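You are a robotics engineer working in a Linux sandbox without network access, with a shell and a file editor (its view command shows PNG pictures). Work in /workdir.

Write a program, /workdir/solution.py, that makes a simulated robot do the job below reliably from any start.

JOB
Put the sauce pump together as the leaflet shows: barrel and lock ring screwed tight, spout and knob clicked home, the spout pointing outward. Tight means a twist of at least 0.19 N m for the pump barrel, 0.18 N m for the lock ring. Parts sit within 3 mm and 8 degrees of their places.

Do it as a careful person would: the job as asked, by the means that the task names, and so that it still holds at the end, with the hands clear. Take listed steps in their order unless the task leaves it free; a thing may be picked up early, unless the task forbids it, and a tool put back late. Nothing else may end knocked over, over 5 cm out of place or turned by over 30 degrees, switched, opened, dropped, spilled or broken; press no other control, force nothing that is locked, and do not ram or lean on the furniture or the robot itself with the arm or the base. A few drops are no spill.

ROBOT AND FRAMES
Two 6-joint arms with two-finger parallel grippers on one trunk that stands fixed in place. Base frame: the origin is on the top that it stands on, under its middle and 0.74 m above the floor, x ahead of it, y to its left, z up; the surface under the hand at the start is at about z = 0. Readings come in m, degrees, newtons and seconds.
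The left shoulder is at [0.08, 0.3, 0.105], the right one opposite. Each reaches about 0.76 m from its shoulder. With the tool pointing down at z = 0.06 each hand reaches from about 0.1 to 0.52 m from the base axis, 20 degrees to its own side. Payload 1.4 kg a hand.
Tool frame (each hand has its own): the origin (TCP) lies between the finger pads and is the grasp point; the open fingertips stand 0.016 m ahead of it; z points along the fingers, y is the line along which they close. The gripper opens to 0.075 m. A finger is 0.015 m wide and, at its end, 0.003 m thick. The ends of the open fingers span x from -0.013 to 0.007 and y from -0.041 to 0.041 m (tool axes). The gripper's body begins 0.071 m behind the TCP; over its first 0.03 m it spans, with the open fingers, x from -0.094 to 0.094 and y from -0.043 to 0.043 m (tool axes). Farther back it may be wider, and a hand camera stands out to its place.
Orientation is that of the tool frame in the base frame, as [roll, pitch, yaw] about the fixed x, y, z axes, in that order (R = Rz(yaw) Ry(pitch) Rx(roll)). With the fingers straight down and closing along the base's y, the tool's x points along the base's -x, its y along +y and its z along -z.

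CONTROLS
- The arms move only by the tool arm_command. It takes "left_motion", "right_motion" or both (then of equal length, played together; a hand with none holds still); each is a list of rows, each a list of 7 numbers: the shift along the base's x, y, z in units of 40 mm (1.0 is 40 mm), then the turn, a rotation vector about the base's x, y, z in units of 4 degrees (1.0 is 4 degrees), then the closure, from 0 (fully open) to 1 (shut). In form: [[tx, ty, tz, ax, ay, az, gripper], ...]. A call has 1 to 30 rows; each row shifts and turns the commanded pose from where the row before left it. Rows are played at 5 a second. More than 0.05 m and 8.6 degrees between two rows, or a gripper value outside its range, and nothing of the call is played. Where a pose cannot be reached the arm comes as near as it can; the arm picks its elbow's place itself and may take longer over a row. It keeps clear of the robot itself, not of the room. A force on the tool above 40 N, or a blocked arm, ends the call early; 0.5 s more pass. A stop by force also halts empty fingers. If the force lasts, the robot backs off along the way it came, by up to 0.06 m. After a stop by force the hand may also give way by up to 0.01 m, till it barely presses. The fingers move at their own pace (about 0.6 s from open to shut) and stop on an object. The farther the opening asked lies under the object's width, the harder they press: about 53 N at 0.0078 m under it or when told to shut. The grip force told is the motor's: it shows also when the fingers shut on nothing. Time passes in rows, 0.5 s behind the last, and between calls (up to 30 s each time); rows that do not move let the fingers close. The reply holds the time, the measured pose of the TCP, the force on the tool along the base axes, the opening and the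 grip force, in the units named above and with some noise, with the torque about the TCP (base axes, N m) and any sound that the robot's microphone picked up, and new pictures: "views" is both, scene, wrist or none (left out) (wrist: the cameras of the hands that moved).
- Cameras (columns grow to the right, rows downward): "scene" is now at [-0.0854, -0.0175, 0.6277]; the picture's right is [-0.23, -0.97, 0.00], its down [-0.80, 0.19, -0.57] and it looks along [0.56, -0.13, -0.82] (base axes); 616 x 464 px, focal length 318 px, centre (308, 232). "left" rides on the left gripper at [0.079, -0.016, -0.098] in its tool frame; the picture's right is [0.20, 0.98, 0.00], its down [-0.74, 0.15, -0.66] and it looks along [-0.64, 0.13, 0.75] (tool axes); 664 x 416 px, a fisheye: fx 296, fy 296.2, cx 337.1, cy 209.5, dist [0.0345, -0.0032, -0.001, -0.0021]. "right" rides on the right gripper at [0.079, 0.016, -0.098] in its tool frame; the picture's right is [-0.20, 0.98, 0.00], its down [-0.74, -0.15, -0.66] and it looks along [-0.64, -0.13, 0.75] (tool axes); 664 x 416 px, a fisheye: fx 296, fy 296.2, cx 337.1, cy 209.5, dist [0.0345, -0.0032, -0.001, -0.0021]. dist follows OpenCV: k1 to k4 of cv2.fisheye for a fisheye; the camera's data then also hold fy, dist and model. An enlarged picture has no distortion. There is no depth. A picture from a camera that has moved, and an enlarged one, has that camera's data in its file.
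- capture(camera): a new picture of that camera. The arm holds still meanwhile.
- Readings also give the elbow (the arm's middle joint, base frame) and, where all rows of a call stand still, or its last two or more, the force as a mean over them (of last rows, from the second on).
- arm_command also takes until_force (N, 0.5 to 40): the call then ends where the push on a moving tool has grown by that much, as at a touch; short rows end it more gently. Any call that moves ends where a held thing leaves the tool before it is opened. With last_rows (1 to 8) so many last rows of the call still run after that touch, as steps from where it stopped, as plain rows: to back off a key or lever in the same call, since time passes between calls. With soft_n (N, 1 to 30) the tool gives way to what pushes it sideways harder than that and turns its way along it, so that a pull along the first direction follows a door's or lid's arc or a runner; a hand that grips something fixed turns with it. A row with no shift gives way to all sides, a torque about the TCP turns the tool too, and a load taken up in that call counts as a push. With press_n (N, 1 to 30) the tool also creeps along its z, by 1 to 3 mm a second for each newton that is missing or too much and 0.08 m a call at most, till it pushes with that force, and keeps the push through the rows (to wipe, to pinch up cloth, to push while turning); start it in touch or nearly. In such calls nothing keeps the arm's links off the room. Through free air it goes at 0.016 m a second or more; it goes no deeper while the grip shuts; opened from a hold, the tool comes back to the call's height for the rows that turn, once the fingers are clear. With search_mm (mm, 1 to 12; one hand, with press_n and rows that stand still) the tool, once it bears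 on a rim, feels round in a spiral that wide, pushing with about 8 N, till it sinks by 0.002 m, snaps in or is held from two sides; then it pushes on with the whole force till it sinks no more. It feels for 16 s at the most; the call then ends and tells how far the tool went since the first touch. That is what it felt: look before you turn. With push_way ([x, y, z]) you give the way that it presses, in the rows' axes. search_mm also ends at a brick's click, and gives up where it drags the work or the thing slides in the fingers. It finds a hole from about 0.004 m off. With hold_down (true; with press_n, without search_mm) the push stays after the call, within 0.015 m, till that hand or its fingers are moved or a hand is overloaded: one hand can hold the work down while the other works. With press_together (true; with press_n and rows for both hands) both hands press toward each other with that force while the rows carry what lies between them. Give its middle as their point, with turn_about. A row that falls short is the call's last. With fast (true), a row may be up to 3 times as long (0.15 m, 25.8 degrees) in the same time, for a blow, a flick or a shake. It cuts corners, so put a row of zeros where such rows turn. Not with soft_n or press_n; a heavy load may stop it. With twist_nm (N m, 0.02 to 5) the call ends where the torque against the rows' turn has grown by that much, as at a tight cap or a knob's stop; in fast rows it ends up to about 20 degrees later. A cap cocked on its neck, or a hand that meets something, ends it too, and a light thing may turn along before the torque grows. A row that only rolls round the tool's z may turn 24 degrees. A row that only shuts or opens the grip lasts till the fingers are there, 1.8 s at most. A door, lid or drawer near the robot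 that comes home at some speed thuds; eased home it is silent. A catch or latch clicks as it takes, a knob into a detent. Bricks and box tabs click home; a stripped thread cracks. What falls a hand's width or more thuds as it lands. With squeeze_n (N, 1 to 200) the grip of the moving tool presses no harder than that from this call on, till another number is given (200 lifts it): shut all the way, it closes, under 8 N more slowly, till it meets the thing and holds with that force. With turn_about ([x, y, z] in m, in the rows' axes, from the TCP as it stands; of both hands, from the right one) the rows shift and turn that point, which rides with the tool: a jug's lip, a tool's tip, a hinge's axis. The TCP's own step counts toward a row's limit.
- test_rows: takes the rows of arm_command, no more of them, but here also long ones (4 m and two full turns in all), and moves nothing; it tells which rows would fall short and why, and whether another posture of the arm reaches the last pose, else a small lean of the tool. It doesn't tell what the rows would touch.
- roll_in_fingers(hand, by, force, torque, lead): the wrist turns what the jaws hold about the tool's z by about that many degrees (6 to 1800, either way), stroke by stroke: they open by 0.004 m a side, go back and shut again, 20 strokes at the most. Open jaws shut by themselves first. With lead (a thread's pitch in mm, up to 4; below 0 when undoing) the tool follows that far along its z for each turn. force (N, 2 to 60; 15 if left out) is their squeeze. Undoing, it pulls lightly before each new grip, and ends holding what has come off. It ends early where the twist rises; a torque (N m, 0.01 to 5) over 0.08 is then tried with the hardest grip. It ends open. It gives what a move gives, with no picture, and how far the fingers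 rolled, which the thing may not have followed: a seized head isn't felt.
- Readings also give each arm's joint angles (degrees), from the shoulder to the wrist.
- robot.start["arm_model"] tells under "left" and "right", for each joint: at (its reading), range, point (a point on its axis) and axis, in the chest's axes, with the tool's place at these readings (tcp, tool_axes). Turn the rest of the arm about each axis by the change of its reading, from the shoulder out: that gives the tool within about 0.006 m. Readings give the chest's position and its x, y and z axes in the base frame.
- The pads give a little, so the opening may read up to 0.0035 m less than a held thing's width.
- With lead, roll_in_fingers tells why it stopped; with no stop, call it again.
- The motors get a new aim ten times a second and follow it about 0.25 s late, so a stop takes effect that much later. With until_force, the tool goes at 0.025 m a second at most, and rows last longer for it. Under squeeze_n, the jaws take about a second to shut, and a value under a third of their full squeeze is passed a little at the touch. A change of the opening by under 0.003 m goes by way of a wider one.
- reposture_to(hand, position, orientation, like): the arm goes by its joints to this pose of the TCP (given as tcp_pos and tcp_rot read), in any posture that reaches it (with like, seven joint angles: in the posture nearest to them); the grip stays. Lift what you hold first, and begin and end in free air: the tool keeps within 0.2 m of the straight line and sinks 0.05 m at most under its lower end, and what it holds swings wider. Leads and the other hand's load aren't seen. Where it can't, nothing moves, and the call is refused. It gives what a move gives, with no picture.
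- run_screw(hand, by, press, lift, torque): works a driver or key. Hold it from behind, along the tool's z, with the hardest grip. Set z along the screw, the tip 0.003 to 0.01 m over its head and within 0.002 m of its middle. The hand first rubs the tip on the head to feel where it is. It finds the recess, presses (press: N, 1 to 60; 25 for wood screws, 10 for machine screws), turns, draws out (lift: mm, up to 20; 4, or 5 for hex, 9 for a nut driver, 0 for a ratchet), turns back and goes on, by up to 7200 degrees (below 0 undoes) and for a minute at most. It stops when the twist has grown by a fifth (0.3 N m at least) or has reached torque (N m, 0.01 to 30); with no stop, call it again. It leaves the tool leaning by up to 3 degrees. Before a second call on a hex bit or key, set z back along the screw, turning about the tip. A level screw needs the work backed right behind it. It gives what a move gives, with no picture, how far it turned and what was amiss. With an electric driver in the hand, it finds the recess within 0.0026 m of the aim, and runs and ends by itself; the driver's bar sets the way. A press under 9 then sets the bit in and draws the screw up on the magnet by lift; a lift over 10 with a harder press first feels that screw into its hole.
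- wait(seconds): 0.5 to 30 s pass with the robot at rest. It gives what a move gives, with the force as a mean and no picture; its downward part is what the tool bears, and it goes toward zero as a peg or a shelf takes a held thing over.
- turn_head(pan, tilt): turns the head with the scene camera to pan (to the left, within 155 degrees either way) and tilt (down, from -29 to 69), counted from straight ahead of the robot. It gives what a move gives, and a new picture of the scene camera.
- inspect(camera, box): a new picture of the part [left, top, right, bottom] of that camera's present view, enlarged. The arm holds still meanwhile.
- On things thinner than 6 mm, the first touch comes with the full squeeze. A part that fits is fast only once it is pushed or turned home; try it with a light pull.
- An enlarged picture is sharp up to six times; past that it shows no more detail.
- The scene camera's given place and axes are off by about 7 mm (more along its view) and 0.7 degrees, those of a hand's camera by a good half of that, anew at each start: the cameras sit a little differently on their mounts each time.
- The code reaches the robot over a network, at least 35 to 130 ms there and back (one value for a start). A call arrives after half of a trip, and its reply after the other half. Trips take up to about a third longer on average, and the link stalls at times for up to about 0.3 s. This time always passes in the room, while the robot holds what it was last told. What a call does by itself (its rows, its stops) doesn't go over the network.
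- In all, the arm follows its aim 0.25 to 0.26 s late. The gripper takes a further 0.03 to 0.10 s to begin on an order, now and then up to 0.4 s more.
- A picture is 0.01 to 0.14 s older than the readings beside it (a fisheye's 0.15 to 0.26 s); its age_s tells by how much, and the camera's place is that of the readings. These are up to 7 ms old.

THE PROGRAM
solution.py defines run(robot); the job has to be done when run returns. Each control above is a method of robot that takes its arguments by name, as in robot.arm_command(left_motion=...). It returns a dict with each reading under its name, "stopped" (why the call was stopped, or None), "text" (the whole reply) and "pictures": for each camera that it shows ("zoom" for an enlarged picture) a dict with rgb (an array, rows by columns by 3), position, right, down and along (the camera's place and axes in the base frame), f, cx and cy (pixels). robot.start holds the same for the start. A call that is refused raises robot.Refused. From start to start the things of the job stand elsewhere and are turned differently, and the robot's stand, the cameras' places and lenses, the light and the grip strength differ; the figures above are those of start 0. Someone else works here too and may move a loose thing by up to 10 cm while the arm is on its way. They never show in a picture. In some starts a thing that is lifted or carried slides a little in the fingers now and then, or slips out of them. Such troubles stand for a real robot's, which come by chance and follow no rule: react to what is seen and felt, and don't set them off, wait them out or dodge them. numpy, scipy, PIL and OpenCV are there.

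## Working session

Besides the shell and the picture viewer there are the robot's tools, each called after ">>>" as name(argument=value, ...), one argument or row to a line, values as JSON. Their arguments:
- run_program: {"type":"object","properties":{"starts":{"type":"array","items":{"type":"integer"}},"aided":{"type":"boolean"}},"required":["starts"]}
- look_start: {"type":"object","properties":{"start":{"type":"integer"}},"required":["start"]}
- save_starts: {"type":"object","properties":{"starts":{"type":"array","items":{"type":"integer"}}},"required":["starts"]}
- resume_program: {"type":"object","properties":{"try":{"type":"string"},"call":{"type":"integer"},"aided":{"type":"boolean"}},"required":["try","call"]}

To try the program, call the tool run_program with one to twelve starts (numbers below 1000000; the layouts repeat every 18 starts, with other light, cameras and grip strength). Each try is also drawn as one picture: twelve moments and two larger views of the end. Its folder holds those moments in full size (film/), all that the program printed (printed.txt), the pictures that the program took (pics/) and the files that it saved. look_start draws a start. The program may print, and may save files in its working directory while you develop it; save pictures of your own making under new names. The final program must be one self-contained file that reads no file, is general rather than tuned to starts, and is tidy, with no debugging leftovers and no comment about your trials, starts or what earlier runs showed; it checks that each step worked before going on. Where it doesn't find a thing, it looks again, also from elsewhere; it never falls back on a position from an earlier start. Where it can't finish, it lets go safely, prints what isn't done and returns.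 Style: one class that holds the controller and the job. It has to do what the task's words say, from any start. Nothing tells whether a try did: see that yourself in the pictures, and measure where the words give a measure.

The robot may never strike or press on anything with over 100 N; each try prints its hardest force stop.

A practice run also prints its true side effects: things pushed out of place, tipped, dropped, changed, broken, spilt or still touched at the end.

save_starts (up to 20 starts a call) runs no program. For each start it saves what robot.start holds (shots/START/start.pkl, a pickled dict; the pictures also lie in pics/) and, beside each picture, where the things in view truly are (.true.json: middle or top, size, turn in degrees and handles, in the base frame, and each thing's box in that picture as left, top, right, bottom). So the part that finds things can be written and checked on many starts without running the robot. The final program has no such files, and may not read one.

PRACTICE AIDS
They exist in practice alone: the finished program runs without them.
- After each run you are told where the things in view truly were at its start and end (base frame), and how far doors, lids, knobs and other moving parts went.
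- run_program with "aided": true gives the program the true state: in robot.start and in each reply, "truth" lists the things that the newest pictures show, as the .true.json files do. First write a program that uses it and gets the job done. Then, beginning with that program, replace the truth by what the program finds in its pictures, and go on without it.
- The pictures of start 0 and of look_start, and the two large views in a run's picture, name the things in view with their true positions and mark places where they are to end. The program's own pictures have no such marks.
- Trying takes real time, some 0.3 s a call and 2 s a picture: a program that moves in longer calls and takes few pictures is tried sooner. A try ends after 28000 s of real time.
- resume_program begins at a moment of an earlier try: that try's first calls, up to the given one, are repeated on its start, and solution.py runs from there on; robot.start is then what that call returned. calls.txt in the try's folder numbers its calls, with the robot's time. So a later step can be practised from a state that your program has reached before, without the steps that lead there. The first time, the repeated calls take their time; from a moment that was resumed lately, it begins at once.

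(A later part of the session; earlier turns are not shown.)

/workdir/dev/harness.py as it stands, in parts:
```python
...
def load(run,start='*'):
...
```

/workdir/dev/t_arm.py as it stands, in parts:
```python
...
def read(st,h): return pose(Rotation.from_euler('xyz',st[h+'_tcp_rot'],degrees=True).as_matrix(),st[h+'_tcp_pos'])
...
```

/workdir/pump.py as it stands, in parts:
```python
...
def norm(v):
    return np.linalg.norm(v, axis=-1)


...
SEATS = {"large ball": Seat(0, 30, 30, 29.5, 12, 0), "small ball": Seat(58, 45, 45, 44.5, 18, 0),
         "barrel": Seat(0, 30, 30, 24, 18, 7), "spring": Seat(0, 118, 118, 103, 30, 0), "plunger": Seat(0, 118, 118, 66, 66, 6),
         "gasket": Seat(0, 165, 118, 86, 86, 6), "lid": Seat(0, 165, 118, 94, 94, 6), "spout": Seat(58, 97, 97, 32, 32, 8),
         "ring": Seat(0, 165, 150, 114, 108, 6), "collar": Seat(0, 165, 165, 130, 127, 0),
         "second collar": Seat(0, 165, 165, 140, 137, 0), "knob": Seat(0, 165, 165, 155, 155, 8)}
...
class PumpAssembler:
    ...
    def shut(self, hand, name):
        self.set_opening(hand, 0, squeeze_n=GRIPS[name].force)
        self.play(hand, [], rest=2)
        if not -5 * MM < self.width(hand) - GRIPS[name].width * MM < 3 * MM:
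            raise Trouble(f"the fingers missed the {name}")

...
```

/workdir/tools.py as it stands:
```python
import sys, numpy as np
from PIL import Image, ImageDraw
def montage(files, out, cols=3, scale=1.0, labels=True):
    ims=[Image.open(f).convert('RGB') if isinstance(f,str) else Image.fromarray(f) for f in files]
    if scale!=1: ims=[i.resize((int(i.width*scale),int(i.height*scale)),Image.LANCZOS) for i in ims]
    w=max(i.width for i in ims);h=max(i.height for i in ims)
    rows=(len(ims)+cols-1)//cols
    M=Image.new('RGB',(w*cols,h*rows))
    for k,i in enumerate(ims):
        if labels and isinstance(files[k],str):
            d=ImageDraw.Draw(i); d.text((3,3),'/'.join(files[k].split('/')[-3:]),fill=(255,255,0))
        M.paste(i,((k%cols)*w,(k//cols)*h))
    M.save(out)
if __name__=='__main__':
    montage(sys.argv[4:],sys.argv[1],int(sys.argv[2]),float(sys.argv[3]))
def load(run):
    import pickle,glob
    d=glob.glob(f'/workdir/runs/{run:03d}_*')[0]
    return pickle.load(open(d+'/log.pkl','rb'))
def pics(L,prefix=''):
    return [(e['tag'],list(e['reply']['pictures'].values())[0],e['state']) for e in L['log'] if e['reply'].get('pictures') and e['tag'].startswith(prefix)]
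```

```bash
cd /workdir && cat dev/calls.py; cat dev/harness.py; python3 dev/calls.py 39 109 511 522 | cut -c1-330 | head -60
```

```text
import sys
sys.path[:0]=['/workdir','/workdir/dev']
from pump import *
from harness import *
np.set_printoptions(precision=1,suppress=True,linewidth=220)
run,start,a,b=map(int,sys.argv[1:5]);L=load(run,start)
for e in L['log']:
    if a<=e['n']<=b:
        k=e['args'];h='left' if 'left_motion' in k else 'right' if 'right_motion' in k else None
        if not h: print(e['n'],e['name'],k);continue
        m=np.array(k[h+'_motion']);r=e['reply']
        print(e['n'],h[0],len(m),'rows',m[:,:3].sum(0)*40,m[:,3:6].sum(0)*4,{a:b for a,b in k.items() if 'motion' not in a and a!='push_way'},'t',r['clock'],'p',np.array(r[h+'_tcp_pos'])*1e3,'F',r[h+'_force'],'w',round(r[h+'_width']*1e3,1),'q',r[h+'_joint angles'],str(r['stopped'])[:40])
"""dev only: logs calls (without pixels) so that runs can be studied offline"""
import os, pickle, json, glob, numpy as np
class Logged:
    def __init__(s,robot,first=0):
        s._r=robot;s.start=robot.start;s.Refused=robot.Refused;s.log=[];s.n=first;s.tag='';s.extra={}
    def __getattr__(s,name):
        f=getattr(s._r,name)
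        def g(**k):
            s.n+=1
            r=f(**k)
            e={a:b for a,b in r.items() if a!='pictures'}
            e['pictures']={c:{a:b for a,b in p.items() if a!='rgb'} for c,p in r.get('pictures',{}).items()}
            s.log.append(dict(n=s.n,name=name,args=k,tag=s.tag,reply=e))
            return r
        return g
    def save(s):
        pickle.dump(dict(log=s.log,extra=s.extra,start={a:b for a,b in s.start.items() if a!='pictures'}),open('log.pkl','wb'))
def rundir(run,start='*'): return glob.glob(f'/workdir/runs/{run:03d}_start{start}')[0]
def load(run,start='*'):
    L=pickle.load(open(rundir(run,start)+'/log.pkl','rb'));L['dir']=rundir(run,start);state=L['start']
    for e in L['log']:
        if 'clock' in e['reply']: state=e['reply']
        e['state']=state
    fs=sorted((f for f in glob.glob(L['dir']+'/pics/*.png') if not os.path.basename(f).startswith('000_')),key=lambda f:int(os.path.basename(f).split('_')[0]))
    es=[e for e in L['log'] if e['reply']['pictures']]
    if len(fs)!=len(es): print('picture count differs',len(fs),len(es))
    for e,f in zip(es[::-1],fs[::-1]): e['file']=f
    return L
def picture(L,e):
    from PIL import Image
    (c,p),=e['reply']['pictures'].items();p=dict(p)
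    p['rgb']=np.array(Image.open(e['file']).convert('RGB')).astype(np.float32)
    return p
def pictures(L,prefix=''):
    return [(e,picture(L,e)) for e in L['log'] if e['reply']['pictures'] and e['tag'].startswith(prefix)]
511 inspect {'camera': 'right', 'box': [201, 0, 400, 394]}
512 r 1 rows [ 0.9 -0.6  0.1] [-0.2 -0.2 -0. ] {'until_force': 15} t 1009.1 p [154.  -22.1 201.9] F [0.3, 0.2, 1.0] w 17.3 q [64.4, -3.5, 0.0, 91.0, 74.4, 67.1, -45.9] None
513 r 1 rows [ 0.  -0.7 -0.6] [-0.2  0.3  0. ] {'until_force': 15} t 1009.9 p [154.5 -22.6 201.1] F [-1.4, -1.8, -2.7] w 17.3 q [64.0, -3.3, 0.0, 91.1, 74.6, 66.8, -46.0] None
514 r 1 rows [-0.2 -0.1  0.1] [ 0.1 -0.1  0.2] {'until_force': 15} t 1010.6 p [153.7 -22.9 201.1] F [0.0, -0.8, -0.5] w 17.3 q [64.2, -3.2, 0.0, 90.8, 74.9, 66.9, -46.1] None
515 r 30 rows [ -0.8   0.3 -44.5] [ 0.2 -0.  -0.1] {'until_force': 8} t 1012.5 p [153.6 -23.7 196.4] F [-0.9, -2.7, -1.4] w 17.3 q [64.2, -3.7, 0.0, 92.4, 73.8, 66.9, -46.2] stopped in row 7 (right hand): the force
516 r 2 rows [0. 0. 0.] [0. 0. 0.] {'press_n': 5, 'search_mm': 3} t 1029.7 p [155.2 -24.8 192.6] F [0.2, 1.6, 8.0] w 17.3 q [62.5, -6.8, 0.0, 97.1, 69.7, 64.3, -47.8] None
517 r 30 rows [ -0.6   0.6 -44.5] [-0. -0. -0.] {'until_force': 8} t 1031.3 p [152.9 -22.  192.7] F [-1.7, -1.2, -1.3] w 17.3 q [62.6, -7.4, 0.0, 98.0, 68.2, 63.4, -47.4] stopped in row 5 (right hand): the force
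518 r 2 rows [0. 0. 0.] [0. 0. 0.] {'press_n': 5, 'search_mm': 3} t 1052.8 p [155.9 -22.3 140.3] F [-0.2, 3.3, 4.2] w 17.3 q [60.8, -10.3, 0.0, 113.1, 54.7, 60.8, -50.2] None
519 r 10 rows [ -0.1   0.1 -11.6] [-0. -0. -0.] {'until_force': 8} t 1054.1 p [154.8 -20.6 141.1] F [-0.9, -0.5, -0.4] w 17.3 q [60.7, -10.7, 0.0, 113.6, 53.8, 60.1, -49.7] stopped in row 4 (right hand): the force
520 r 20 rows [ 0.7 -0.8 57.1] [-0.  0. -0.] {} t 1058.7 p [155.7 -23.2 198.1] F [-1.1, -2.1, -2.9] w 17.3 q [60.6, -9.0, 0.0, 99.0, 67.4, 60.6, -50.0] None
521 r 2 rows [0. 0. 0.] [0. 0. 0.] {} t 1059.7 p [155.7 -23.2 198.2] F [0.4, 0.1, -1.8] w 17.3 q [60.6, -9.0, 0.0, 99.0, 67.3, 60.6, -49.9] None
522 inspect {'camera': 'right', 'box': [201, 0, 409, 416]}
```

```bash
cd /workdir && python3 dev/calls.py 39 104 379 390 | cut -c1-330 | head -60; rm -f tmp/a.png; python3 tools.py tmp/a.png 2 1 runs/039_start109/pump_0511.jpg runs/039_start109/pump_0527.jpg runs/039_start109/pump_0544.jpg runs/039_start104/pump_0379.jpg
```

```text
379 inspect {'camera': 'left', 'box': [290, 32, 401, 246]}
380 l 1 rows [-0.7 -0.5 -0.6] [ 0.1  0.2 -0. ] {'until_force': 15} t 730.6 p [202.1 -25.2 157.3] F [-0.8, 2.6, -1.2] w 27.5 q [66.9, 14.6, 0.0, 79.9, 70.6, 92.5, 5.1] None
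381 l 1 rows [-1.1  1.2 -0.7] [-0.2  0.  -0.3] {'until_force': 15} t 731.4 p [201.5 -25.2 157.3] F [2.1, -3.6, 3.9] w 27.5 q [67.0, 14.2, 0.0, 80.5, 70.1, 92.5, 5.1] None
382 l 1 rows [-0.3  0.6 -0.3] [ 0.1  0.2 -0.2] {'until_force': 15} t 732.2 p [202.  -24.7 156.9] F [0.8, -2.8, 5.5] w 27.5 q [66.9, 14.0, 0.0, 80.9, 69.8, 92.3, 4.6] None
383 l 15 rows [ -0.5  -0.1 -18.1] [ 0.2  0.3 -0. ] {'until_force': 6} t 735.1 p [197.4 -15.8 145. ] F [-1.3, 0.6, 0.9] w 27.5 q [66.8, 13.3, 0.0, 84.4, 69.0, 91.9, 4.5] stopped in row 11 (left hand): the force
384 l 2 rows [0. 0. 0.] [0. 0. 0.] {'press_n': 5, 'search_mm': 3} t 752.3 p [198.  -15.9 140.9] F [-1.3, 0.0, 8.9] w 27.5 q [66.6, 14.2, 0.0, 84.1, 69.3, 91.6, 4.3] None
385 l 4 rows [-0.  -0.  -2.4] [-0. -0. -0.] {'until_force': 6} t 753.4 p [197.5 -15.8 141.1] F [0.2, 1.9, -1.1] w 27.5 q [66.6, 14.1, 0.0, 84.1, 69.3, 91.6, 4.7] stopped in row 2 (left hand): the force 
386 l 2 rows [0. 0. 0.] [0. 0. 0.] {'press_n': 5, 'search_mm': 3} t 770.6 p [198.2 -15.5 138.9] F [0.1, -1.4, 6.2] w 27.5 q [66.5, 13.3, 0.0, 85.7, 67.7, 91.6, 4.8] None
387 l 3 rows [-0.  -0.  -0.4] [-0. -0. -0.] {'until_force': 6} t 772.1 p [197.8 -15.8 139.3] F [-0.7, 0.6, 1.7] w 27.5 q [66.5, 13.0, 0.0, 86.0, 67.4, 91.4, 4.7] stopped in row 3 (left hand): the force 
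388 l 1 rows [0. 0. 0.] [0. 0. 0.] {} t 773.1 p [197.5 -16.  139.4] F [-0.4, 0.6, -0.6] w 44.3 q [66.5, 13.0, 0.0, 86.0, 67.5, 91.3, 4.7] None
389 l 6 rows [ 0.3  0.6 32.1] [-0. -0. -0.] {} t 774.9 p [198.5 -15.  170.7] F [-0.9, 0.9, -1.1] w 44.3 q [66.3, 13.9, 0.0, 77.7, 74.8, 91.3, 4.6] None
390 l 1 rows [0. 0. 0.] [0. 0. 0.] {} t 776.0 p [198.9 -14.9 170.7] F [-0.2, 0.6, 0.6] w 75.0 q [66.2, 13.9, 0.0, 77.7, 74.8, 91.3, 4.6] None
```

```bash
cd /workdir; ls dev; python3 - <<'E'
import sys
sys.path[:0]=['/workdir','/workdir/dev']
from harness import *
L=load(39,104)
for e in L['log']:
    if e['n'] in (383,384): print(e['reply']['text'][:1500]);print()
E
```

```text
__pycache__
base.py
calls.py
fake.py
full.py
harness.py
pp.py
rig.py
study1.py
study2.py
study3.py
study4.py
t_arm.py
t_b2.py
t_ball.py
t_c.py
t_dims.py
t_dims2.py
t_dims3.py
t_dims4.py
t_false.py
t_false2.py
t_find.py
t_finger.py
t_glint.py
t_inner.py
t_inner2.py
t_inner3.py
t_limit.py
t_low.py
t_map.py
t_mem.py
t_moved.py
t_reach.py
t_scene.py
t_servo.py
t_servo2.py
t_site.py
t_spring.py
t_stand.py
t_thread.py
t_track.py
t_views.py
t_wall.py
worlds.py
clock: 735.1
left_tcp_pos: [0.1974, -0.0158, 0.145]
left_tcp_rot: [179.1, 13.5, 117.8]
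left_force: [-1.3, 0.6, 0.9]
left_moment: [0.03, -0.01, 0.0]
left_width: 0.0275
left_grasp_force: 10.3
left_joint angles: [66.8, 13.3, 0.0, 84.4, 69.0, 91.9, 4.5]
left_elbow: [0.0917, 0.2274, 0.3664]
right_tcp_pos: [-0.0254, -0.6243, 0.2449]
right_tcp_rot: [179.7, 23.8, 74.7]
right_force: [0.0, 0.8, 0.8]
right_moment: [0.04, 0.01, -0.03]
right_width: 0.0749
right_grasp_force: 0.1
right_joint angles: [-104.8, 7.5, 0.0, 68.9, 79.8, 89.9, 0.5]
right_elbow: [0.0454, -0.3532, 0.3693]
left joints allow a turn about the tool's z of: [130.0, -120.0]
chest position: [-0.0, -0.0001, 0.105]
chest axes: [[1.0, 0.0, 0.0], [0.0, 1.0, 0.0], [0.0, 0.0, 1.0]]
head pan, tilt: [0.1, 60.0]
stopped in row 11 (left hand): the force on the tool changed by as much as was asked; the commanded pose now lies on the row's line, as far along as the tool got

clock: 752.3
left_tcp_pos: [0.198, -0.0159, 0.1409]
left_tcp_rot: [179.4, 12.5, 117.8]
left_force: [-1.3, 0.0, 8.9]
left_mean force: [-0.58, 1.13, 6.65]
left_moment: [0.05, -0.03, 0.03]
left_width: 0.0275
left_grasp_force: 10.4
left_joint angles: [66.6, 14.2, 0.0, 84.1, 69.3, 91.6, 4.3]
left_elbow: [0.0919, 0.2226, 0.3601]
right_tcp_pos: [-0.0254, -0.6243, 0.2449]
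right_tcp_rot: [179.7, 23.8, 74.7]
right_force: [0.7, -0.1, 1.0]
right_mean force: [-0.03, 0.03, -0.01]
right_moment: [0.01, 0.01, 0.05]
right_width: 0.0749
right_grasp_force: 0.1
right_joint angles: [-104.8, 7.5, 0.0, 68.9, 79.8, 89.9, 0.5]
right_elbow: [0.0454, -0.3532, 0.3693]
left joints allow a turn about the tool's z of: [130.0, -110.0]
the left tool went since the first touch: [0.0002, -0.0001, -0.0033]
chest position: [-0.0, -0.0001, 0.105]
chest axes: [[1.0, 0.0, 0.0001], [0.0, 1.0, 0.0], [-0.0001, 0.0, 1.0]]
head pan, tilt: [0.1, 60.0]
```

View /workdir/tmp/a.png

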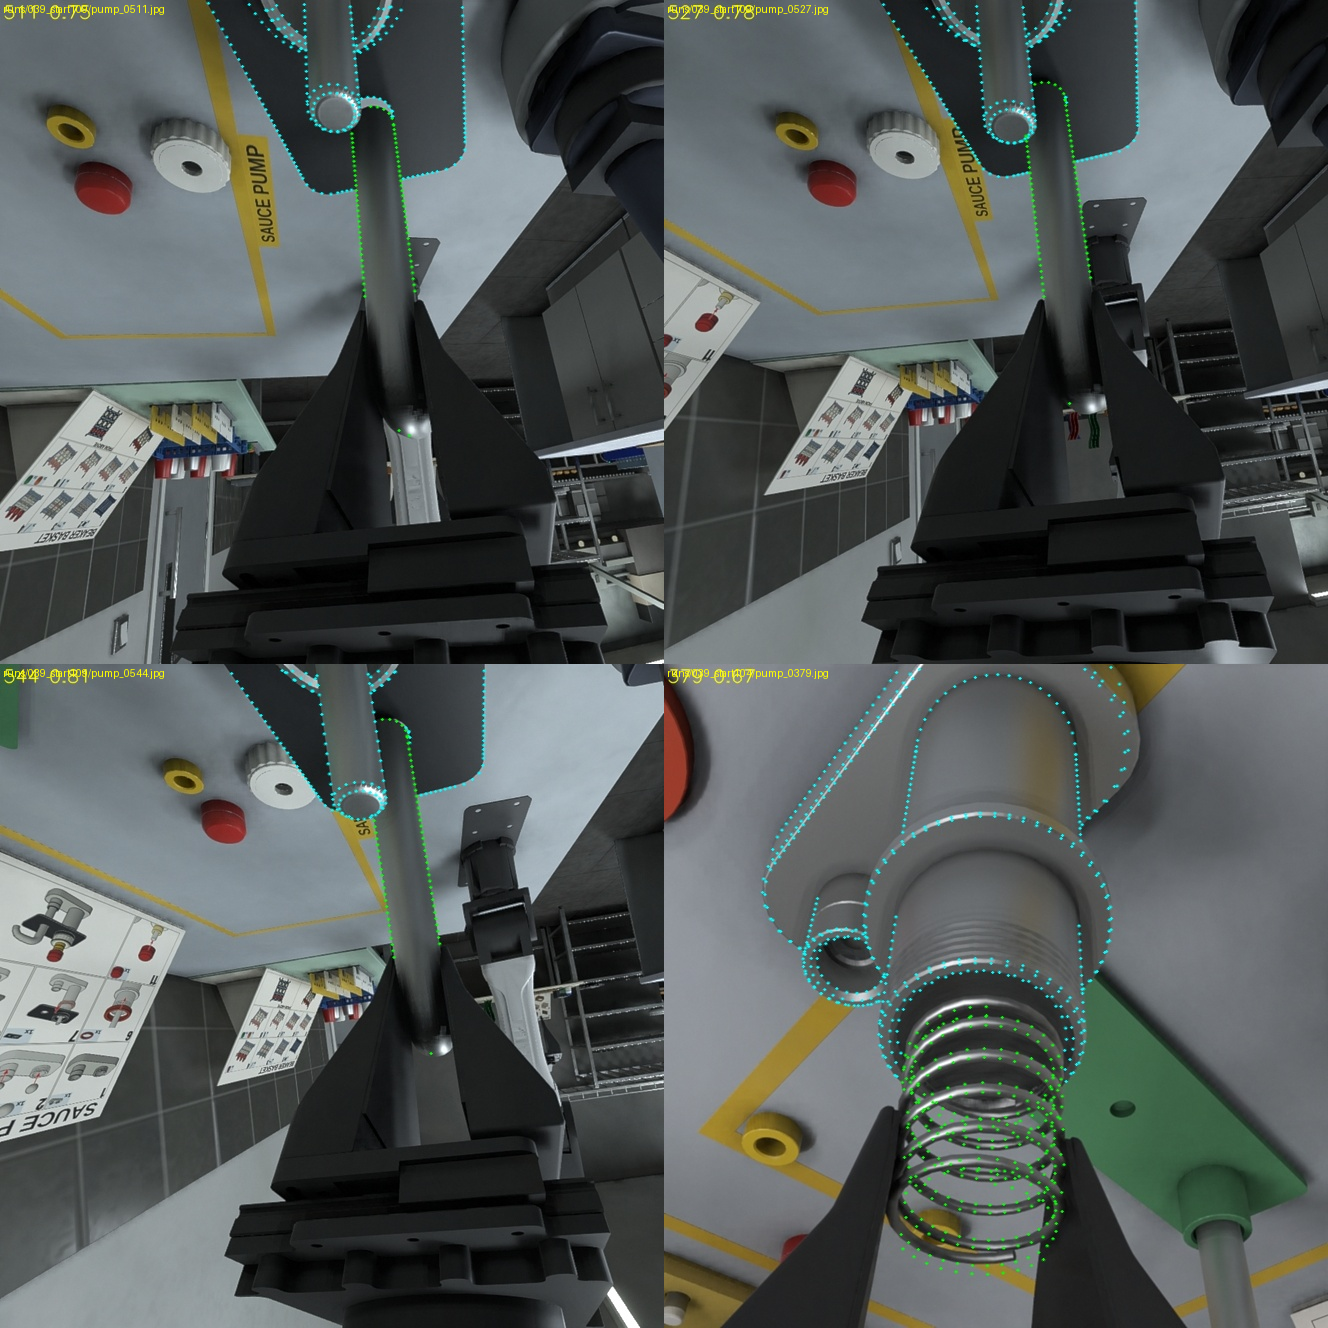

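```bash
cd /workdir && cat > dev/t_lower.py <<'E'
import sys,re,glob
sys.path[:0]=['/workdir','/workdir/dev']
from pump import *
from harness import *
np.set_printoptions(precision=1,suppress=True,linewidth=220)
rows=[]
for run in map(int,sys.argv[1:]):
  for d in sorted(glob.glob(f'/workdir/runs/{run:03d}_start*')):
    st=int(d.split('start')[1])
    try: L=pickle.load(open(d+'/log.pkl','rb'))
    except Exception: continue
    by={e['n']:e for e in L['log']};txt=open(d+'/log.txt').read().split('\n')
    al=None
    for l in txt:
        m=re.match(r'\[(\d+)\]\s+aligned \[(.*?)\] lean (\S+)',l)
        if m: al=(int(m[1]),np.array(m[2].split(),float))
        m=re.match(r'\[(\d+)\] LOWER (.*?) (True|False) \[(.*?)\]',l)
        if m and al:
            a,b=al[0],int(m[1]);es=[by[n] for n in range(a,b+1)];h='left' if 'left_motion' in es[1]['args'] else 'right'
            p0=np.array(es[0]['reply'][h+'_tcp_pos'])*1e3
            s=''
            for e in es[1:]:
                k=e['args'];r=e['reply'];dp=np.array(r[h+'_tcp_pos'])*1e3-p0
                s+=f" {'S' if 'search_mm' in k else 'P' if 'press_n' in k else 'm'}{'!' if r['stopped'] else ''}({norm(dp[:2]):.1f},{dp[2]:.0f})"
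            end=np.array(m[4].split(),float)
            rows.append((m[2],run,st,f'al {norm(al[1][:2]):.1f} end {norm(end[:2]):.1f},{end[2]:.1f} {m[3][0]}{s}',len(es)-1,'S' in s))
for name in SEATS:
    R=[r for r in rows if r[0]==name]
    al=np.array([float(r[3].split()[1]) for r in R]);en=np.array([float(r[3].split()[3].split(',')[0]) for r in R])
    print(name,len(R),'aligned',np.percentile(al,[50,90,100]),'end',np.percentile(en,[50,90,100]))
    for r,e in zip(R,en):
        if r[5] or e>2.5: print('    ',*r[1:4])
E
python3 dev/t_lower.py 36 37 39 | cut -c1-200 | head -100
```

```text
large ball 27 aligned [0.4 1.1 1.5] end [0.7 1.4 1.5]
small ball 27 aligned [0.6 0.8 1.1] end [0.7 1.  1.7]
barrel 27 aligned [0.4 1.  1.2] end [0.8 1.2 1.9]
     36 5 al 0.5 end 1.7,0.5 T m!(0.7,-3) S!(2.0,-9) m!(2.1,-9)
     37 8 al 0.7 end 0.8,0.2 T m!(0.8,-3) S!(1.2,-9) m(1.4,-10)
spring 27 aligned [0.5 1.1 1.5] end [1.  1.7 9.8]
     36 0 al 1.0 end 1.9,-3.9 T m!(0.5,-3) S(1.7,-22) m(1.7,-22)
     36 1 al 0.2 end 0.9,-1.9 T m!(0.4,-2) S(0.9,-20) m(1.6,-20)
     37 13 al 1.5 end 1.8,-2.2 T m!(0.7,-3) S(0.5,-20) m(0.6,-20)
     37 16 al 0.2 end 1.2,-4.3 T m!(0.9,-3) S!(1.1,-22) m(1.1,-22)
     39 104 al 1.4 end 9.8,0.9 T m!(10.0,-12) S(9.7,-16) m!(10.0,-16) S(10.0,-18) m!(9.8,-18)
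     39 107 al 0.6 end 0.6,-1.9 T m!(0.7,-4) S(1.6,-21) m(1.6,-21)
plunger 25 aligned [0.5 0.9 1.3] end [0.9 1.6 2. ]
     39 109 al 0.9 end 1.5,-0.3 T m!(1.3,-5) S(2.1,-55) m(2.0,-55)
gasket 25 aligned [0.7 0.9 1.3] end [1.  1.6 2.6]
     39 108 al 0.6 end 2.6,-5.7 T m!(0.8,-4) S!(1.7,-41) m(1.7,-41)
lid 24 aligned [0.5 0.9 1.5] end [0.7 1.5 2. ]
     36 5 al 0.9 end 0.3,0.5 T m!(1.3,-2) S!(1.0,-26) m!(1.2,-26)
     37 9 al 0.9 end 1.5,-0.7 T m!(2.4,-7) S(1.6,-28) m(1.7,-28)
     39 102 al 0.2 end 0.4,0.1 T m!(0.4,-7) S(1.4,-27) m!(0.7,-27)
     39 103 al 0.7 end 2.0,1.5 T m!(0.9,-3) S(2.0,-5) m!(0.9,-4) S(2.2,-28) m!(1.1,-28)
     39 105 al 1.5 end 0.7,-0.3 T m!(0.1,-2) S!(2.5,-27) m(2.2,-27)
     39 108 al 0.8 end 1.4,0.4 T m!(1.1,-7) S!(2.0,-26) m!(1.8,-26)
     39 111 al 0.3 end 2.0,0.9 T m!(0.6,-5) S!(1.7,-27) m!(1.7,-27)
spout 26 aligned [0.7 1.1 1.3] end [ 1.  10.8 19. ]
     37 8 al 1.3 end 7.0,0.3 T m!(2.8,-2) S!(0.9,-68) m(1.1,-68)
     39 109 al 0.7 end 15.6,10.8 F m!(0.8,-5) S(2.4,-8) m!(1.2,-8) S(2.3,-61) m!(2.5,-60)
     39 109 al 0.8 end 19.0,10.4 F m(1.5,-45) m!(2.4,-58) S(4.4,-60) m!(4.8,-59) S(6.8,-61) m!(7.7,-60)
     39 109 al 0.9 end 14.6,-22.6 T m(0.9,-44) m!(1.9,-58) S(2.3,-60) m!(4.3,-60) S!(7.9,-76) m(7.4,-76) P(8.4,-89) P(11.0,-91)
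ring 24 aligned [0.5 0.9 1.3] end [1.5 2.4 6.4]
     36 3 al 0.8 end 6.4,38.5 F m!(1.1,-1) S(0.7,-2) m!(3.0,-1) S(3.5,-2) m!(5.1,-1)
     36 5 al 0.8 end 1.2,-1.3 T m!(1.9,-35) S(0.7,-40) m(0.8,-40)
     37 12 al 0.1 end 3.5,-1.9 T m!(0.3,-37) S(5.6,-43) m(5.5,-43)
     37 8 al 0.3 end 1.7,-1.4 T m!(0.8,-35) S(0.9,-37) m!(0.6,-36) S(2.0,-42) m(2.4,-42)
collar 22 aligned [0.5 0.9 1.1] end [1.  1.4 1.7]
second collar 22 aligned [0.6 1.  1.4] end [0.9 1.4 1.7]
knob 22 aligned [0.6 1.  1.6] end [1.2 2.2 2.9]
     36 3 al 0.1 end 0.9,-1.9 T m!(1.7,-5) S!(0.9,-15) m(0.9,-15)
     36 4 al 0.3 end 2.9,-7.0 T m(1.2,-14) P(2.1,-20)
     39 103 al 1.6 end 2.8,-4.4 T m(1.7,-15) P(2.1,-18)
```

```bash
cd /workdir && cat > dev/t_drops.py <<'E'
import sys,re,glob
sys.path[:0]=['/workdir','/workdir/dev']
from pump import *
from harness import *
np.set_printoptions(precision=0,suppress=True,linewidth=220)
for run in map(int,sys.argv[1:]):
  for d in sorted(glob.glob(f'/workdir/runs/{run:03d}_start*')):
    st=int(d.split('start')[1])
    try: L=pickle.load(open(d+'/log.pkl','rb'))
    except Exception: L=None
    txt=open(d+'/log.txt').read().split('\n');picks=0
    for l in txt:
        if 'PICK' in l: picks+=1;last=l
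        m=re.match(r'\[(\d+)\] TROUBLE (the .* slipped out.*?) (\[.*)',l)
        if m:
            n=int(m[1]);s=''
            if L:
                by={e['n']:e for e in L['log']};h='left' if 'left_motion' in by[n]['args'] else 'right'
                a=int(re.match(r'\[(\d+)',last)[1]);shut=[k for k in range(a,n) if 'squeeze_n' in by[k]['args']][-1]
                s=f"moved {(np.array(by[n]['reply'][h+'_tcp_pos'])-by[shut]['reply'][h+'_tcp_pos'])*1e3} after {by[n]['reply']['clock']-by[shut+1]['reply']['clock']:.1f}s heard {by[n]['reply'].get('heard')}"
            print(run,st,n,f'pick#{picks}',m[2][:22],re.sub(r"[\[\]',]",'',m[3])[-60:],s)
E
python3 dev/t_drops.py 36 37 38 39 | cut -c1-220 | head -30; grep -h "TROUBLE" runs/03[6-9]*/log.txt | sed 's/^\[[0-9]*\] //; s/\[.*//' | sort | uniq -c | sort -rn | head -30
```

```text
37 11 383 pick#5 the spring slipped out nstall insert insert hover_load hover_load hover travel play moved [-128. -111.  117.] after 8.3s heard thud
37 15 456 pick#11 the ring slipped out o k set_aside set_down hover_load hover_load hover travel play moved [-88.  31.  32.] after 6.5s heard None
37 15 532 pick#14 the ring slipped out o  insert fetch unblock set_aside pick pick withdraw move play moved [ 0. -0. 31.] after 2.8s heard None
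      6 TROUBLE the spout is nowhere to be seen 
      6 TROUBLE the plunger is nowhere to be seen 
      5 TROUBLE the foot is not where it was 
      5 TROUBLE something is in the way of the left hand 
      5 TROUBLE arm_command was refused: row 10 steps farther than a row can; nothing moved 
      4 TROUBLE the spring is not where it was 
      3 TROUBLE the spring is nowhere to be seen 
      3 TROUBLE no hand gets at the large ball 
      2 TROUBLE the spring slipped out of the fingers 
      2 TROUBLE the small ball cannot be lined up with its seat 
      2 TROUBLE the ring slipped out of the fingers 
      2 TROUBLE the ring is not where it was 
      2 TROUBLE the pump is not where it was 
      1 TROUBLE the spring is not in the pump 
      1 TROUBLE the spout does not sit right 
      1 TROUBLE the second collar slipped out of the fingers 
      1 TROUBLE the plunger slipped out of the fingers 
      1 TROUBLE the lid is not where it was 
      1 TROUBLE the foot slipped out of the fingers 
      1 TROUBLE the barrel does not come tight Traceback (most recent call last):
  File "/workdir/dev/t_drops.py", line 11, in <module>
    txt=open(d+'/log.txt').read().split('\n');picks=0
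        ~~~~^^^^^^^^^^^^^^
FileNotFoundError: [Errno 2] No such file or directory: '/workdir/runs/038_start8/log.txt'
```

```bash
cd /workdir && ls runs/039_start100 | head -5; ls runs/039_start100/film; awk '/checkpoint plunger/,/checkpoint end/' runs/039_start100/log.txt | cut -c1-200 | head -30; ls start0/pics; cat tools.py | head -30
```

```text
calls.txt
cp_barrel.pkl
cp_calibrate_left.pkl
cp_calibrate_right.pkl
cp_clear_hands.pkl
00_0s.png
01_94s.png
02_166s.png
03_322s.png
04_518s.png
05_882s.png
06_1052s.png
07_1388s.png
08_1686s.png
09_2193s.png
10_2486s.png
11_2784s.png
[471] ## checkpoint plunger clock 912.6 cpu 163
[471] PICK plunger left tilt 20 merit 2.8 at [200.07 259.12]
[476]   fit plunger 0.79 at [199.95 259.78   0.  ] d [-0.12  0.66  0.  ] w [0. 0. 0.]
[482]    ! {} ["left joints allow a turn about the tool's z of: [180.0, -90.0]", 'stopped in row 6 (left hand): the held thing left the tool; the commanded pose is now the measured one']
[482] TROUBLE the plunger slipped out of the fingers ['install', 'insert', 'insert', 'fetch', 'pick', 'pick', 'withdraw', 'move', 'play']
[498]   find lid 0.88 [334.26  47.36] -86
[498]   find stand 0.78 [ 332.88 -155.38] -0
[498]   fit spout 0.76 at [ 332.04 -155.19    3.99] d [ 0.16  0.2  -0.01] w [-0.15  0.13 -0.38]
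[498]   find plunger 0.18 [ 139.48 -205.32] -0
[498]   find gasket 0.94 [211.47 -31.13] 0
[498]   find knob 0.77 [ 343.94 -223.17] 0
[498]   find ring 0.55 [ 171.49 -337.73] 0
[498]   find collar 0.86 [ 178.94 -241.4 ] 0
[498]   find second collar 0.79 [430.57 -67.56] -0
[499]   pump 0.64 at [160.06  62.5    0.  ] 72.5 d [ 0.23 -0.03  0.  ] w [-0.   0.   0.2]
[504]   LOOK [212. 246.   0.] 0.08 from [-54.08  57.36 256.63]
[504]   find plunger 0.15 [164.81 192.67] 0
[508]   LOOK [248.  52.   0.] 0.08 from [-14.62  78.35 257.53]
[508]   find plunger 0.12 [186.33   4.11] 0
[512]   LOOK [136.   0.   0.] 0.08 from [ 17.    76.68 257.94]
[512]   find plunger 0.17 [152.18 -62.67] -0
[519]   LOOK [152. 322.   0.] 0.08 from [ 113.84 -215.11  126.21]
[519]   find plunger 0.00 
[523]   LOOK [272. -88.   0.] 0.08 from [-58.4   60.27 262.69]
[523]   find plunger 0.00 
[527]   LOOK [ 424. -144.    0.] 0.08 from [-123.33  -36.98  242.84]
[527]   find plunger 0.15 [ 383.68 -110.11] -0
[534]   LOOK [412.  86.   0.] 0.08 from [-56.47 106.92 241.08]
[534]   find plunger 0.10 [451.43  87.13] -0
[538]   LOOK [184. 170.   0.] 0.08 from [-66.23  43.93 256.42]
000_left.json
000_left.png
000_right.json
000_right.png
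000_scene.json
000_scene.png
import sys, numpy as np
from PIL import Image, ImageDraw
def montage(files, out, cols=3, scale=1.0, labels=True):
    ims=[Image.open(f).convert('RGB') if isinstance(f,str) else Image.fromarray(f) for f in files]
    if scale!=1: ims=[i.resize((int(i.width*scale),int(i.height*scale)),Image.LANCZOS) for i in ims]
    w=max(i.width for i in ims);h=max(i.height for i in ims)
    rows=(len(ims)+cols-1)//cols
    M=Image.new('RGB',(w*cols,h*rows))
    for k,i in enumerate(ims):
        if labels and isinstance(files[k],str):
            d=ImageDraw.Draw(i); d.text((3,3),'/'.join(files[k].split('/')[-3:]),fill=(255,255,0))
        M.paste(i,((k%cols)*w,(k//cols)*h))
    M.save(out)
if __name__=='__main__':
    montage(sys.argv[4:],sys.argv[1],int(sys.argv[2]),float(sys.argv[3]))
def load(run):
    import pickle,glob
    d=glob.glob(f'/workdir/runs/{run:03d}_*')[0]
    return pickle.load(open(d+'/log.pkl','rb'))
def pics(L,prefix=''):
    return [(e['tag'],list(e['reply']['pictures'].values())[0],e['state']) for e in L['log'] if e['reply'].get('pictures') and e['tag'].startswith(prefix)]
```

```bash
cd /workdir && python3 dev/t_drops.py 39 | cut -c1-220 | head; rm -f tmp/a.png; python3 tools.py tmp/a.png 2 1 runs/039_start100/film/06_1052s.png runs/039_start100/film/11_2784s.png; ls runs/039_start100/pics | sed -n '95,125p' | tr '\n' ' '
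```

```text
39 100 153 pick#3 the foot slipped out o lay_foot set_down hover_load hover_load hover travel play moved [  8.   7. 134.] after 6.1s heard None
39 100 419 pick#9 the spring slipped out install insert insert fetch pick pick withdraw move play moved [ 1.  0. 33.] after 2.2s heard None
39 100 482 pick#11 the plunger slipped ou install insert insert fetch pick pick withdraw move play moved [ 1. -0. 39.] after 2.6s heard None
39 105 730 pick#12 the second collar slip nstall insert insert hover_load hover_load hover travel play moved [ 15. -22. 156.] after 4.4s heard None
1005_zoom.json 1005_zoom.png 100_right.json 100_right.png 1012_zoom.json 1012_zoom.png 1016_zoom.json 1016_zoom.png 1020_zoom.json 1020_zoom.png 1024_zoom.json 1024_zoom.png 1028_zoom.json 1028_zoom.png 102_right.json 102_right.png 1035_zoom.json 1035_zoom.png 1039_zoom.json 1039_zoom.png 1043_zoom.json 1043_zoom.png 1051_zoom.json 1051_zoom.png 1055_zoom.json 1055_zoom.png 105_right.json 105_right.png 1062_zoom.json 1062_zoom.png 1066_zoom.json 
```

View /workdir/tmp/a.png

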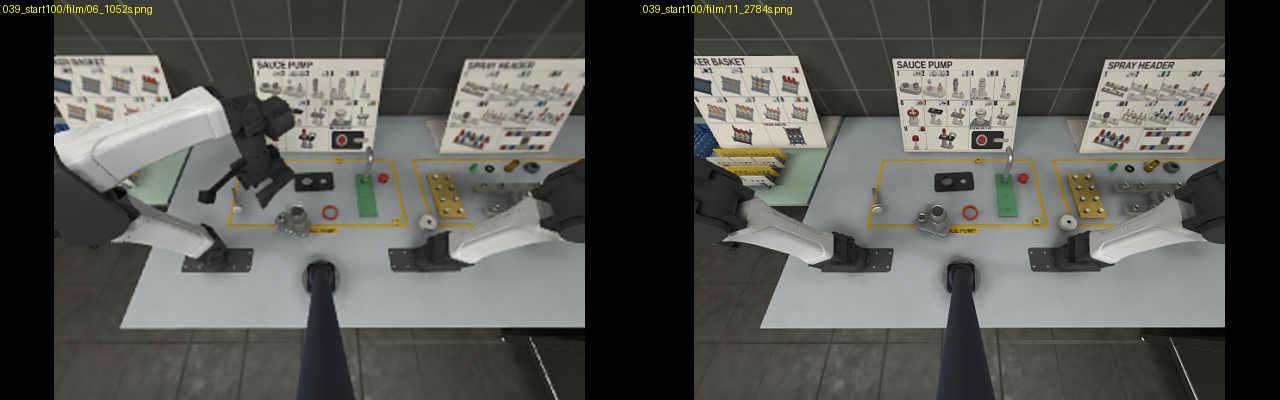

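```bash
cd /workdir && cp -r src old/src_039 && python3 - <<'E' | head -40
import re,glob,numpy as np,collections
np.set_printoptions(precision=2,suppress=True,linewidth=200)
S=collections.defaultdict(list);W=collections.defaultdict(list)
for f in glob.glob('/workdir/runs/03[79]_start*/log.txt'):
    L=open(f).read().split('\n')
    for l,nx in zip(L,L[1:]):
        m=re.match(r'\[(\d+)\]\s+fit (.*?) (-?\d\.\d+) at \[(.*?)\] d \[(.*?)\] w \[(.*?)\]',l)
        if m and nx.startswith(f'[{m[1]}]   pump'):
            S[m[2]].append((float(m[3]),f.split('/')[-2],m[1]));W[m[2]].append((np.linalg.norm(np.array(m[5].split(),float)),np.linalg.norm(np.array(m[6].split(),float))))
for k,v in S.items():
    print(k,len(v),np.percentile([x[0] for x in v],[0,2,10,50]),'d',np.percentile(np.array(W[k])[:,0],[90,98,100]),'w',np.percentile(np.array(W[k])[:,1],[90,98,100]),sorted(v)[:2])
E
sed -n 255,270p src/40_vision.py; cat dev/fake.py | head -60
```

```text
barrel 42 [0.66 0.68 0.71 0.74] d [0.16 0.99 2.66] w [0.08 0.76 0.89] [(0.66, '039_start108', '228'), (0.69, '037_start16', '272')]
spring 43 [0.49 0.5  0.51 0.57] d [0.74 1.49 3.35] w [1.17 1.57 1.67] [(0.49, '039_start106', '402'), (0.5, '037_start16', '421')]
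plunger 38 [0.75 0.76 0.77 0.8 ] d [0.31 0.46 0.48] w [0.27 0.37 0.52] [(0.75, '037_start17', '448'), (0.76, '037_start12', '452')]
gasket 38 [0.71 0.72 0.74 0.8 ] d [0.39 2.31 3.85] w [0.12 1.27 4.38] [(0.71, '039_start108', '460'), (0.72, '037_start12', '483')]
lid 39 [0.78 0.79 0.81 0.84] d [0.36 1.47 1.6 ] w [0.35 6.43 6.83] [(0.78, '039_start109', '476'), (0.79, '039_start110', '448')]
spout 42 [0.65 0.66 0.7  0.81] d [ 0.99 11.18 13.91] w [0.34 5.58 6.86] [(0.65, '039_start109', '522'), (0.66, '037_start11', '554')]
ring 36 [0.47 0.5  0.55 0.58] d [0.3  1.55 3.5 ] w [0.27 0.41 0.56] [(0.47, '037_start12', '581'), (0.51, '039_start102', '527')]
collar 34 [0.58 0.59 0.63 0.75] d [0.21 0.27 0.32] w [0.21 0.24 0.26] [(0.58, '039_start111', '656'), (0.6, '037_start17', '735')]
second collar 33 [0.61 0.61 0.61 0.73] d [0.42 3.09 5.93] w [0.31 0.42 0.5 ] [(0.61, '037_start12', '787'), (0.61, '039_start102', '713')]
knob 35 [0.72 0.73 0.76 0.79] d [1.01 1.19 1.2 ] w [0.19 0.38 0.44] [(0.72, '039_start103', '716'), (0.74, '039_start103', '721')]
large ball 27 [0.3  0.38 0.53 0.69] d [5.43 6.22 6.29] w [1.24 1.58 1.9 ] [(0.3, '037_start12', '171'), (0.46, '037_start7', '147')]
small ball 36 [0.29 0.35 0.49 0.61] d [10.8  12.37 12.64] w [2.66 3.59 4.69] [(0.29, '037_start13', '212'), (0.37, '037_start9', '186')]
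    port = np.vstack([rim(block(radius, 0, 0), 2 * MM, MM)[0] for radius in (0.5, 1.5, 2.5)])
    inner, outer = (np.nanmedian(sample(picture["rgb"], project(picture, apply(T, points))))
                    for points in (port, rim(block(12, 0, 0), depth, 2 * MM)[0]))
    return inner > 0.38 * outer


def coils_show(picture, T, hidden):
    """Whether the coils of a spring at T show against the smooth wall of the barrel."""
    eye = apply(inverse(T), picture["pose"][:3, 3])
    points, tangents = (np.vstack(column) for column in zip(*(rim(block(13, 0, 0), z * MM, 2 * MM) for z in range(18, 35))))
    behind = points + (points - eye) * (points[:, 2:] - 8 * MM) / (eye[2] - points[:, 2:])
    points, tangents = apply(T, points), tangents @ T[:3, :3].T
    seen = (norm(behind[:, :2]) > SHAPES["barrel"].bores[0].radius) & (hidden(sight_steps(points, apply(T, eye))).min(1) > MM)
    edges = blurred(edge_field(picture["rgb"], 1.5), 1)
    return seen.any() and agreement(edges, *edge_normals(picture, points[seen], tangents[seen])).mean() > 0.3

"""offline planning test: kinematic stand-in for the robot"""
import sys,time,pickle;sys.path[:0]=['/workdir','/workdir/dev']
from pump import *
np.set_printoptions(precision=2,suppress=True,linewidth=220)
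class R: start={'stopped':None};Refused=KeyError
class Fake(PumpAssembler):
    def __init__(s,W,walls,fr):
        PumpAssembler.__init__(s,R);s.q={h:PARKED[h].copy() for h in SIDE};s.parts=dict(W);s.frame=fr;s.log=[];s.rows=0
        s.surroundings=np.vstack([FIXTURE_POINTS,walls,next_kit(fr)]);s.name=None
    def reading(s,h): return link_frames(h,s.q[h])[-1]
    def width(s,h): return s.opening[h] or GRIPS[s.name].width*MM
    def play(s,h,path,rest=0,**o):
        s.rows+=len(path)
        for q in path:
            if joint_room(s.arms[h],q)<-.3*DEG: s.log.append(f'!limit {s.name} {q/DEG}');break
        if path: s.q[h]=path[-1]
        s.state={'stopped':'twist' if 'twist_nm' in o and s.fitted[s.name][2,3]<SEATS[s.name].home*MM+.3*MM else None}
    def measure(s,h,n,T): return T
    def measure_load(s,*a): pass
    def view_work(s,*a): pass
    def fit(s,p,n,T,*a): return T,1
    def fit_pump(s,*a): s.place_pump(s.site)
    def see_pump(s):
        for h in SIDE: s.park(h)
        s.place_pump(s.site)
    def close_up(s,h,*a): return h
    def confirm(s,n): s.see_pump()
    def confirm_inside(s,n):
        h=s.look_at(s.at_seat(n,SEATS[n].entry)[:3,3],0.03,(0.052,-0.016,0.04));s.log[-1]+=' look:'+(h and f'{h[0]}{180-lean(s.tool(h))/DEG:.0f}' or 'NONE')
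        s.see_pump()
    def search(s,n):
        s.parts[n]=standing(.45,.25);s.log.append('search '+n)
    def pick(s,h,n,a):
        s.name=n;s.log.append(f'{n[:8]}:{h[0]}{180-lean(a.tool)/DEG:.0f}/{a.merit:.1f}');PumpAssembler.pick(s,h,n,a)
    def hover_load(s,h,a):
        s.log[-1]+=f'>{a.merit:.1f}';PumpAssembler.hover_load(s,h,a)
    def set_down(s,h,a):
        PumpAssembler.set_down(s,h,a);s.log[-1]+=f' ASIDE{a.place[:2,3]}'
    def sweep(s,h,n,t):
        r=PumpAssembler.sweep(s,h,n,t);s.best=max(s.best,r[1]);return r
    def screw(s,n):
        s.name=n;s.best=0;PumpAssembler.screw(s,n);s.log.append(f'screw{s.best}')
def test(k,W,walls,fr,arms=None):
    j=Fake(W,walls,fr);t=time.process_time()
    if arms: j.arms=arms;j.surroundings=walls
    try:
        j.lay_foot();j.log.append(f'SITE{j.site[:2,3]}{heading(j.site)/DEG:.0f}')
        for n in SEATS: j.install(n)
    except Trouble as e: j.log.append(f'TROUBLE {e}')
    print(k,f'cpu{time.process_time()-t:.0f} rows{j.rows}',' | '.join(j.log),flush=True)
if __name__=='__main__':
    from harness import rundir
    for k in sys.argv[1:]:
        if '/' in k:
            st=pickle.load(open(rundir(*map(int,k.split('/')))+'/cp_lay_foot.pkl','rb'))[1];test(k,st['parts'],st['surroundings'],st['frame'],st['arms'])
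        else: test(k,*pickle.load(open(f'/workdir/tmp/world{k}.pkl','rb')))
```

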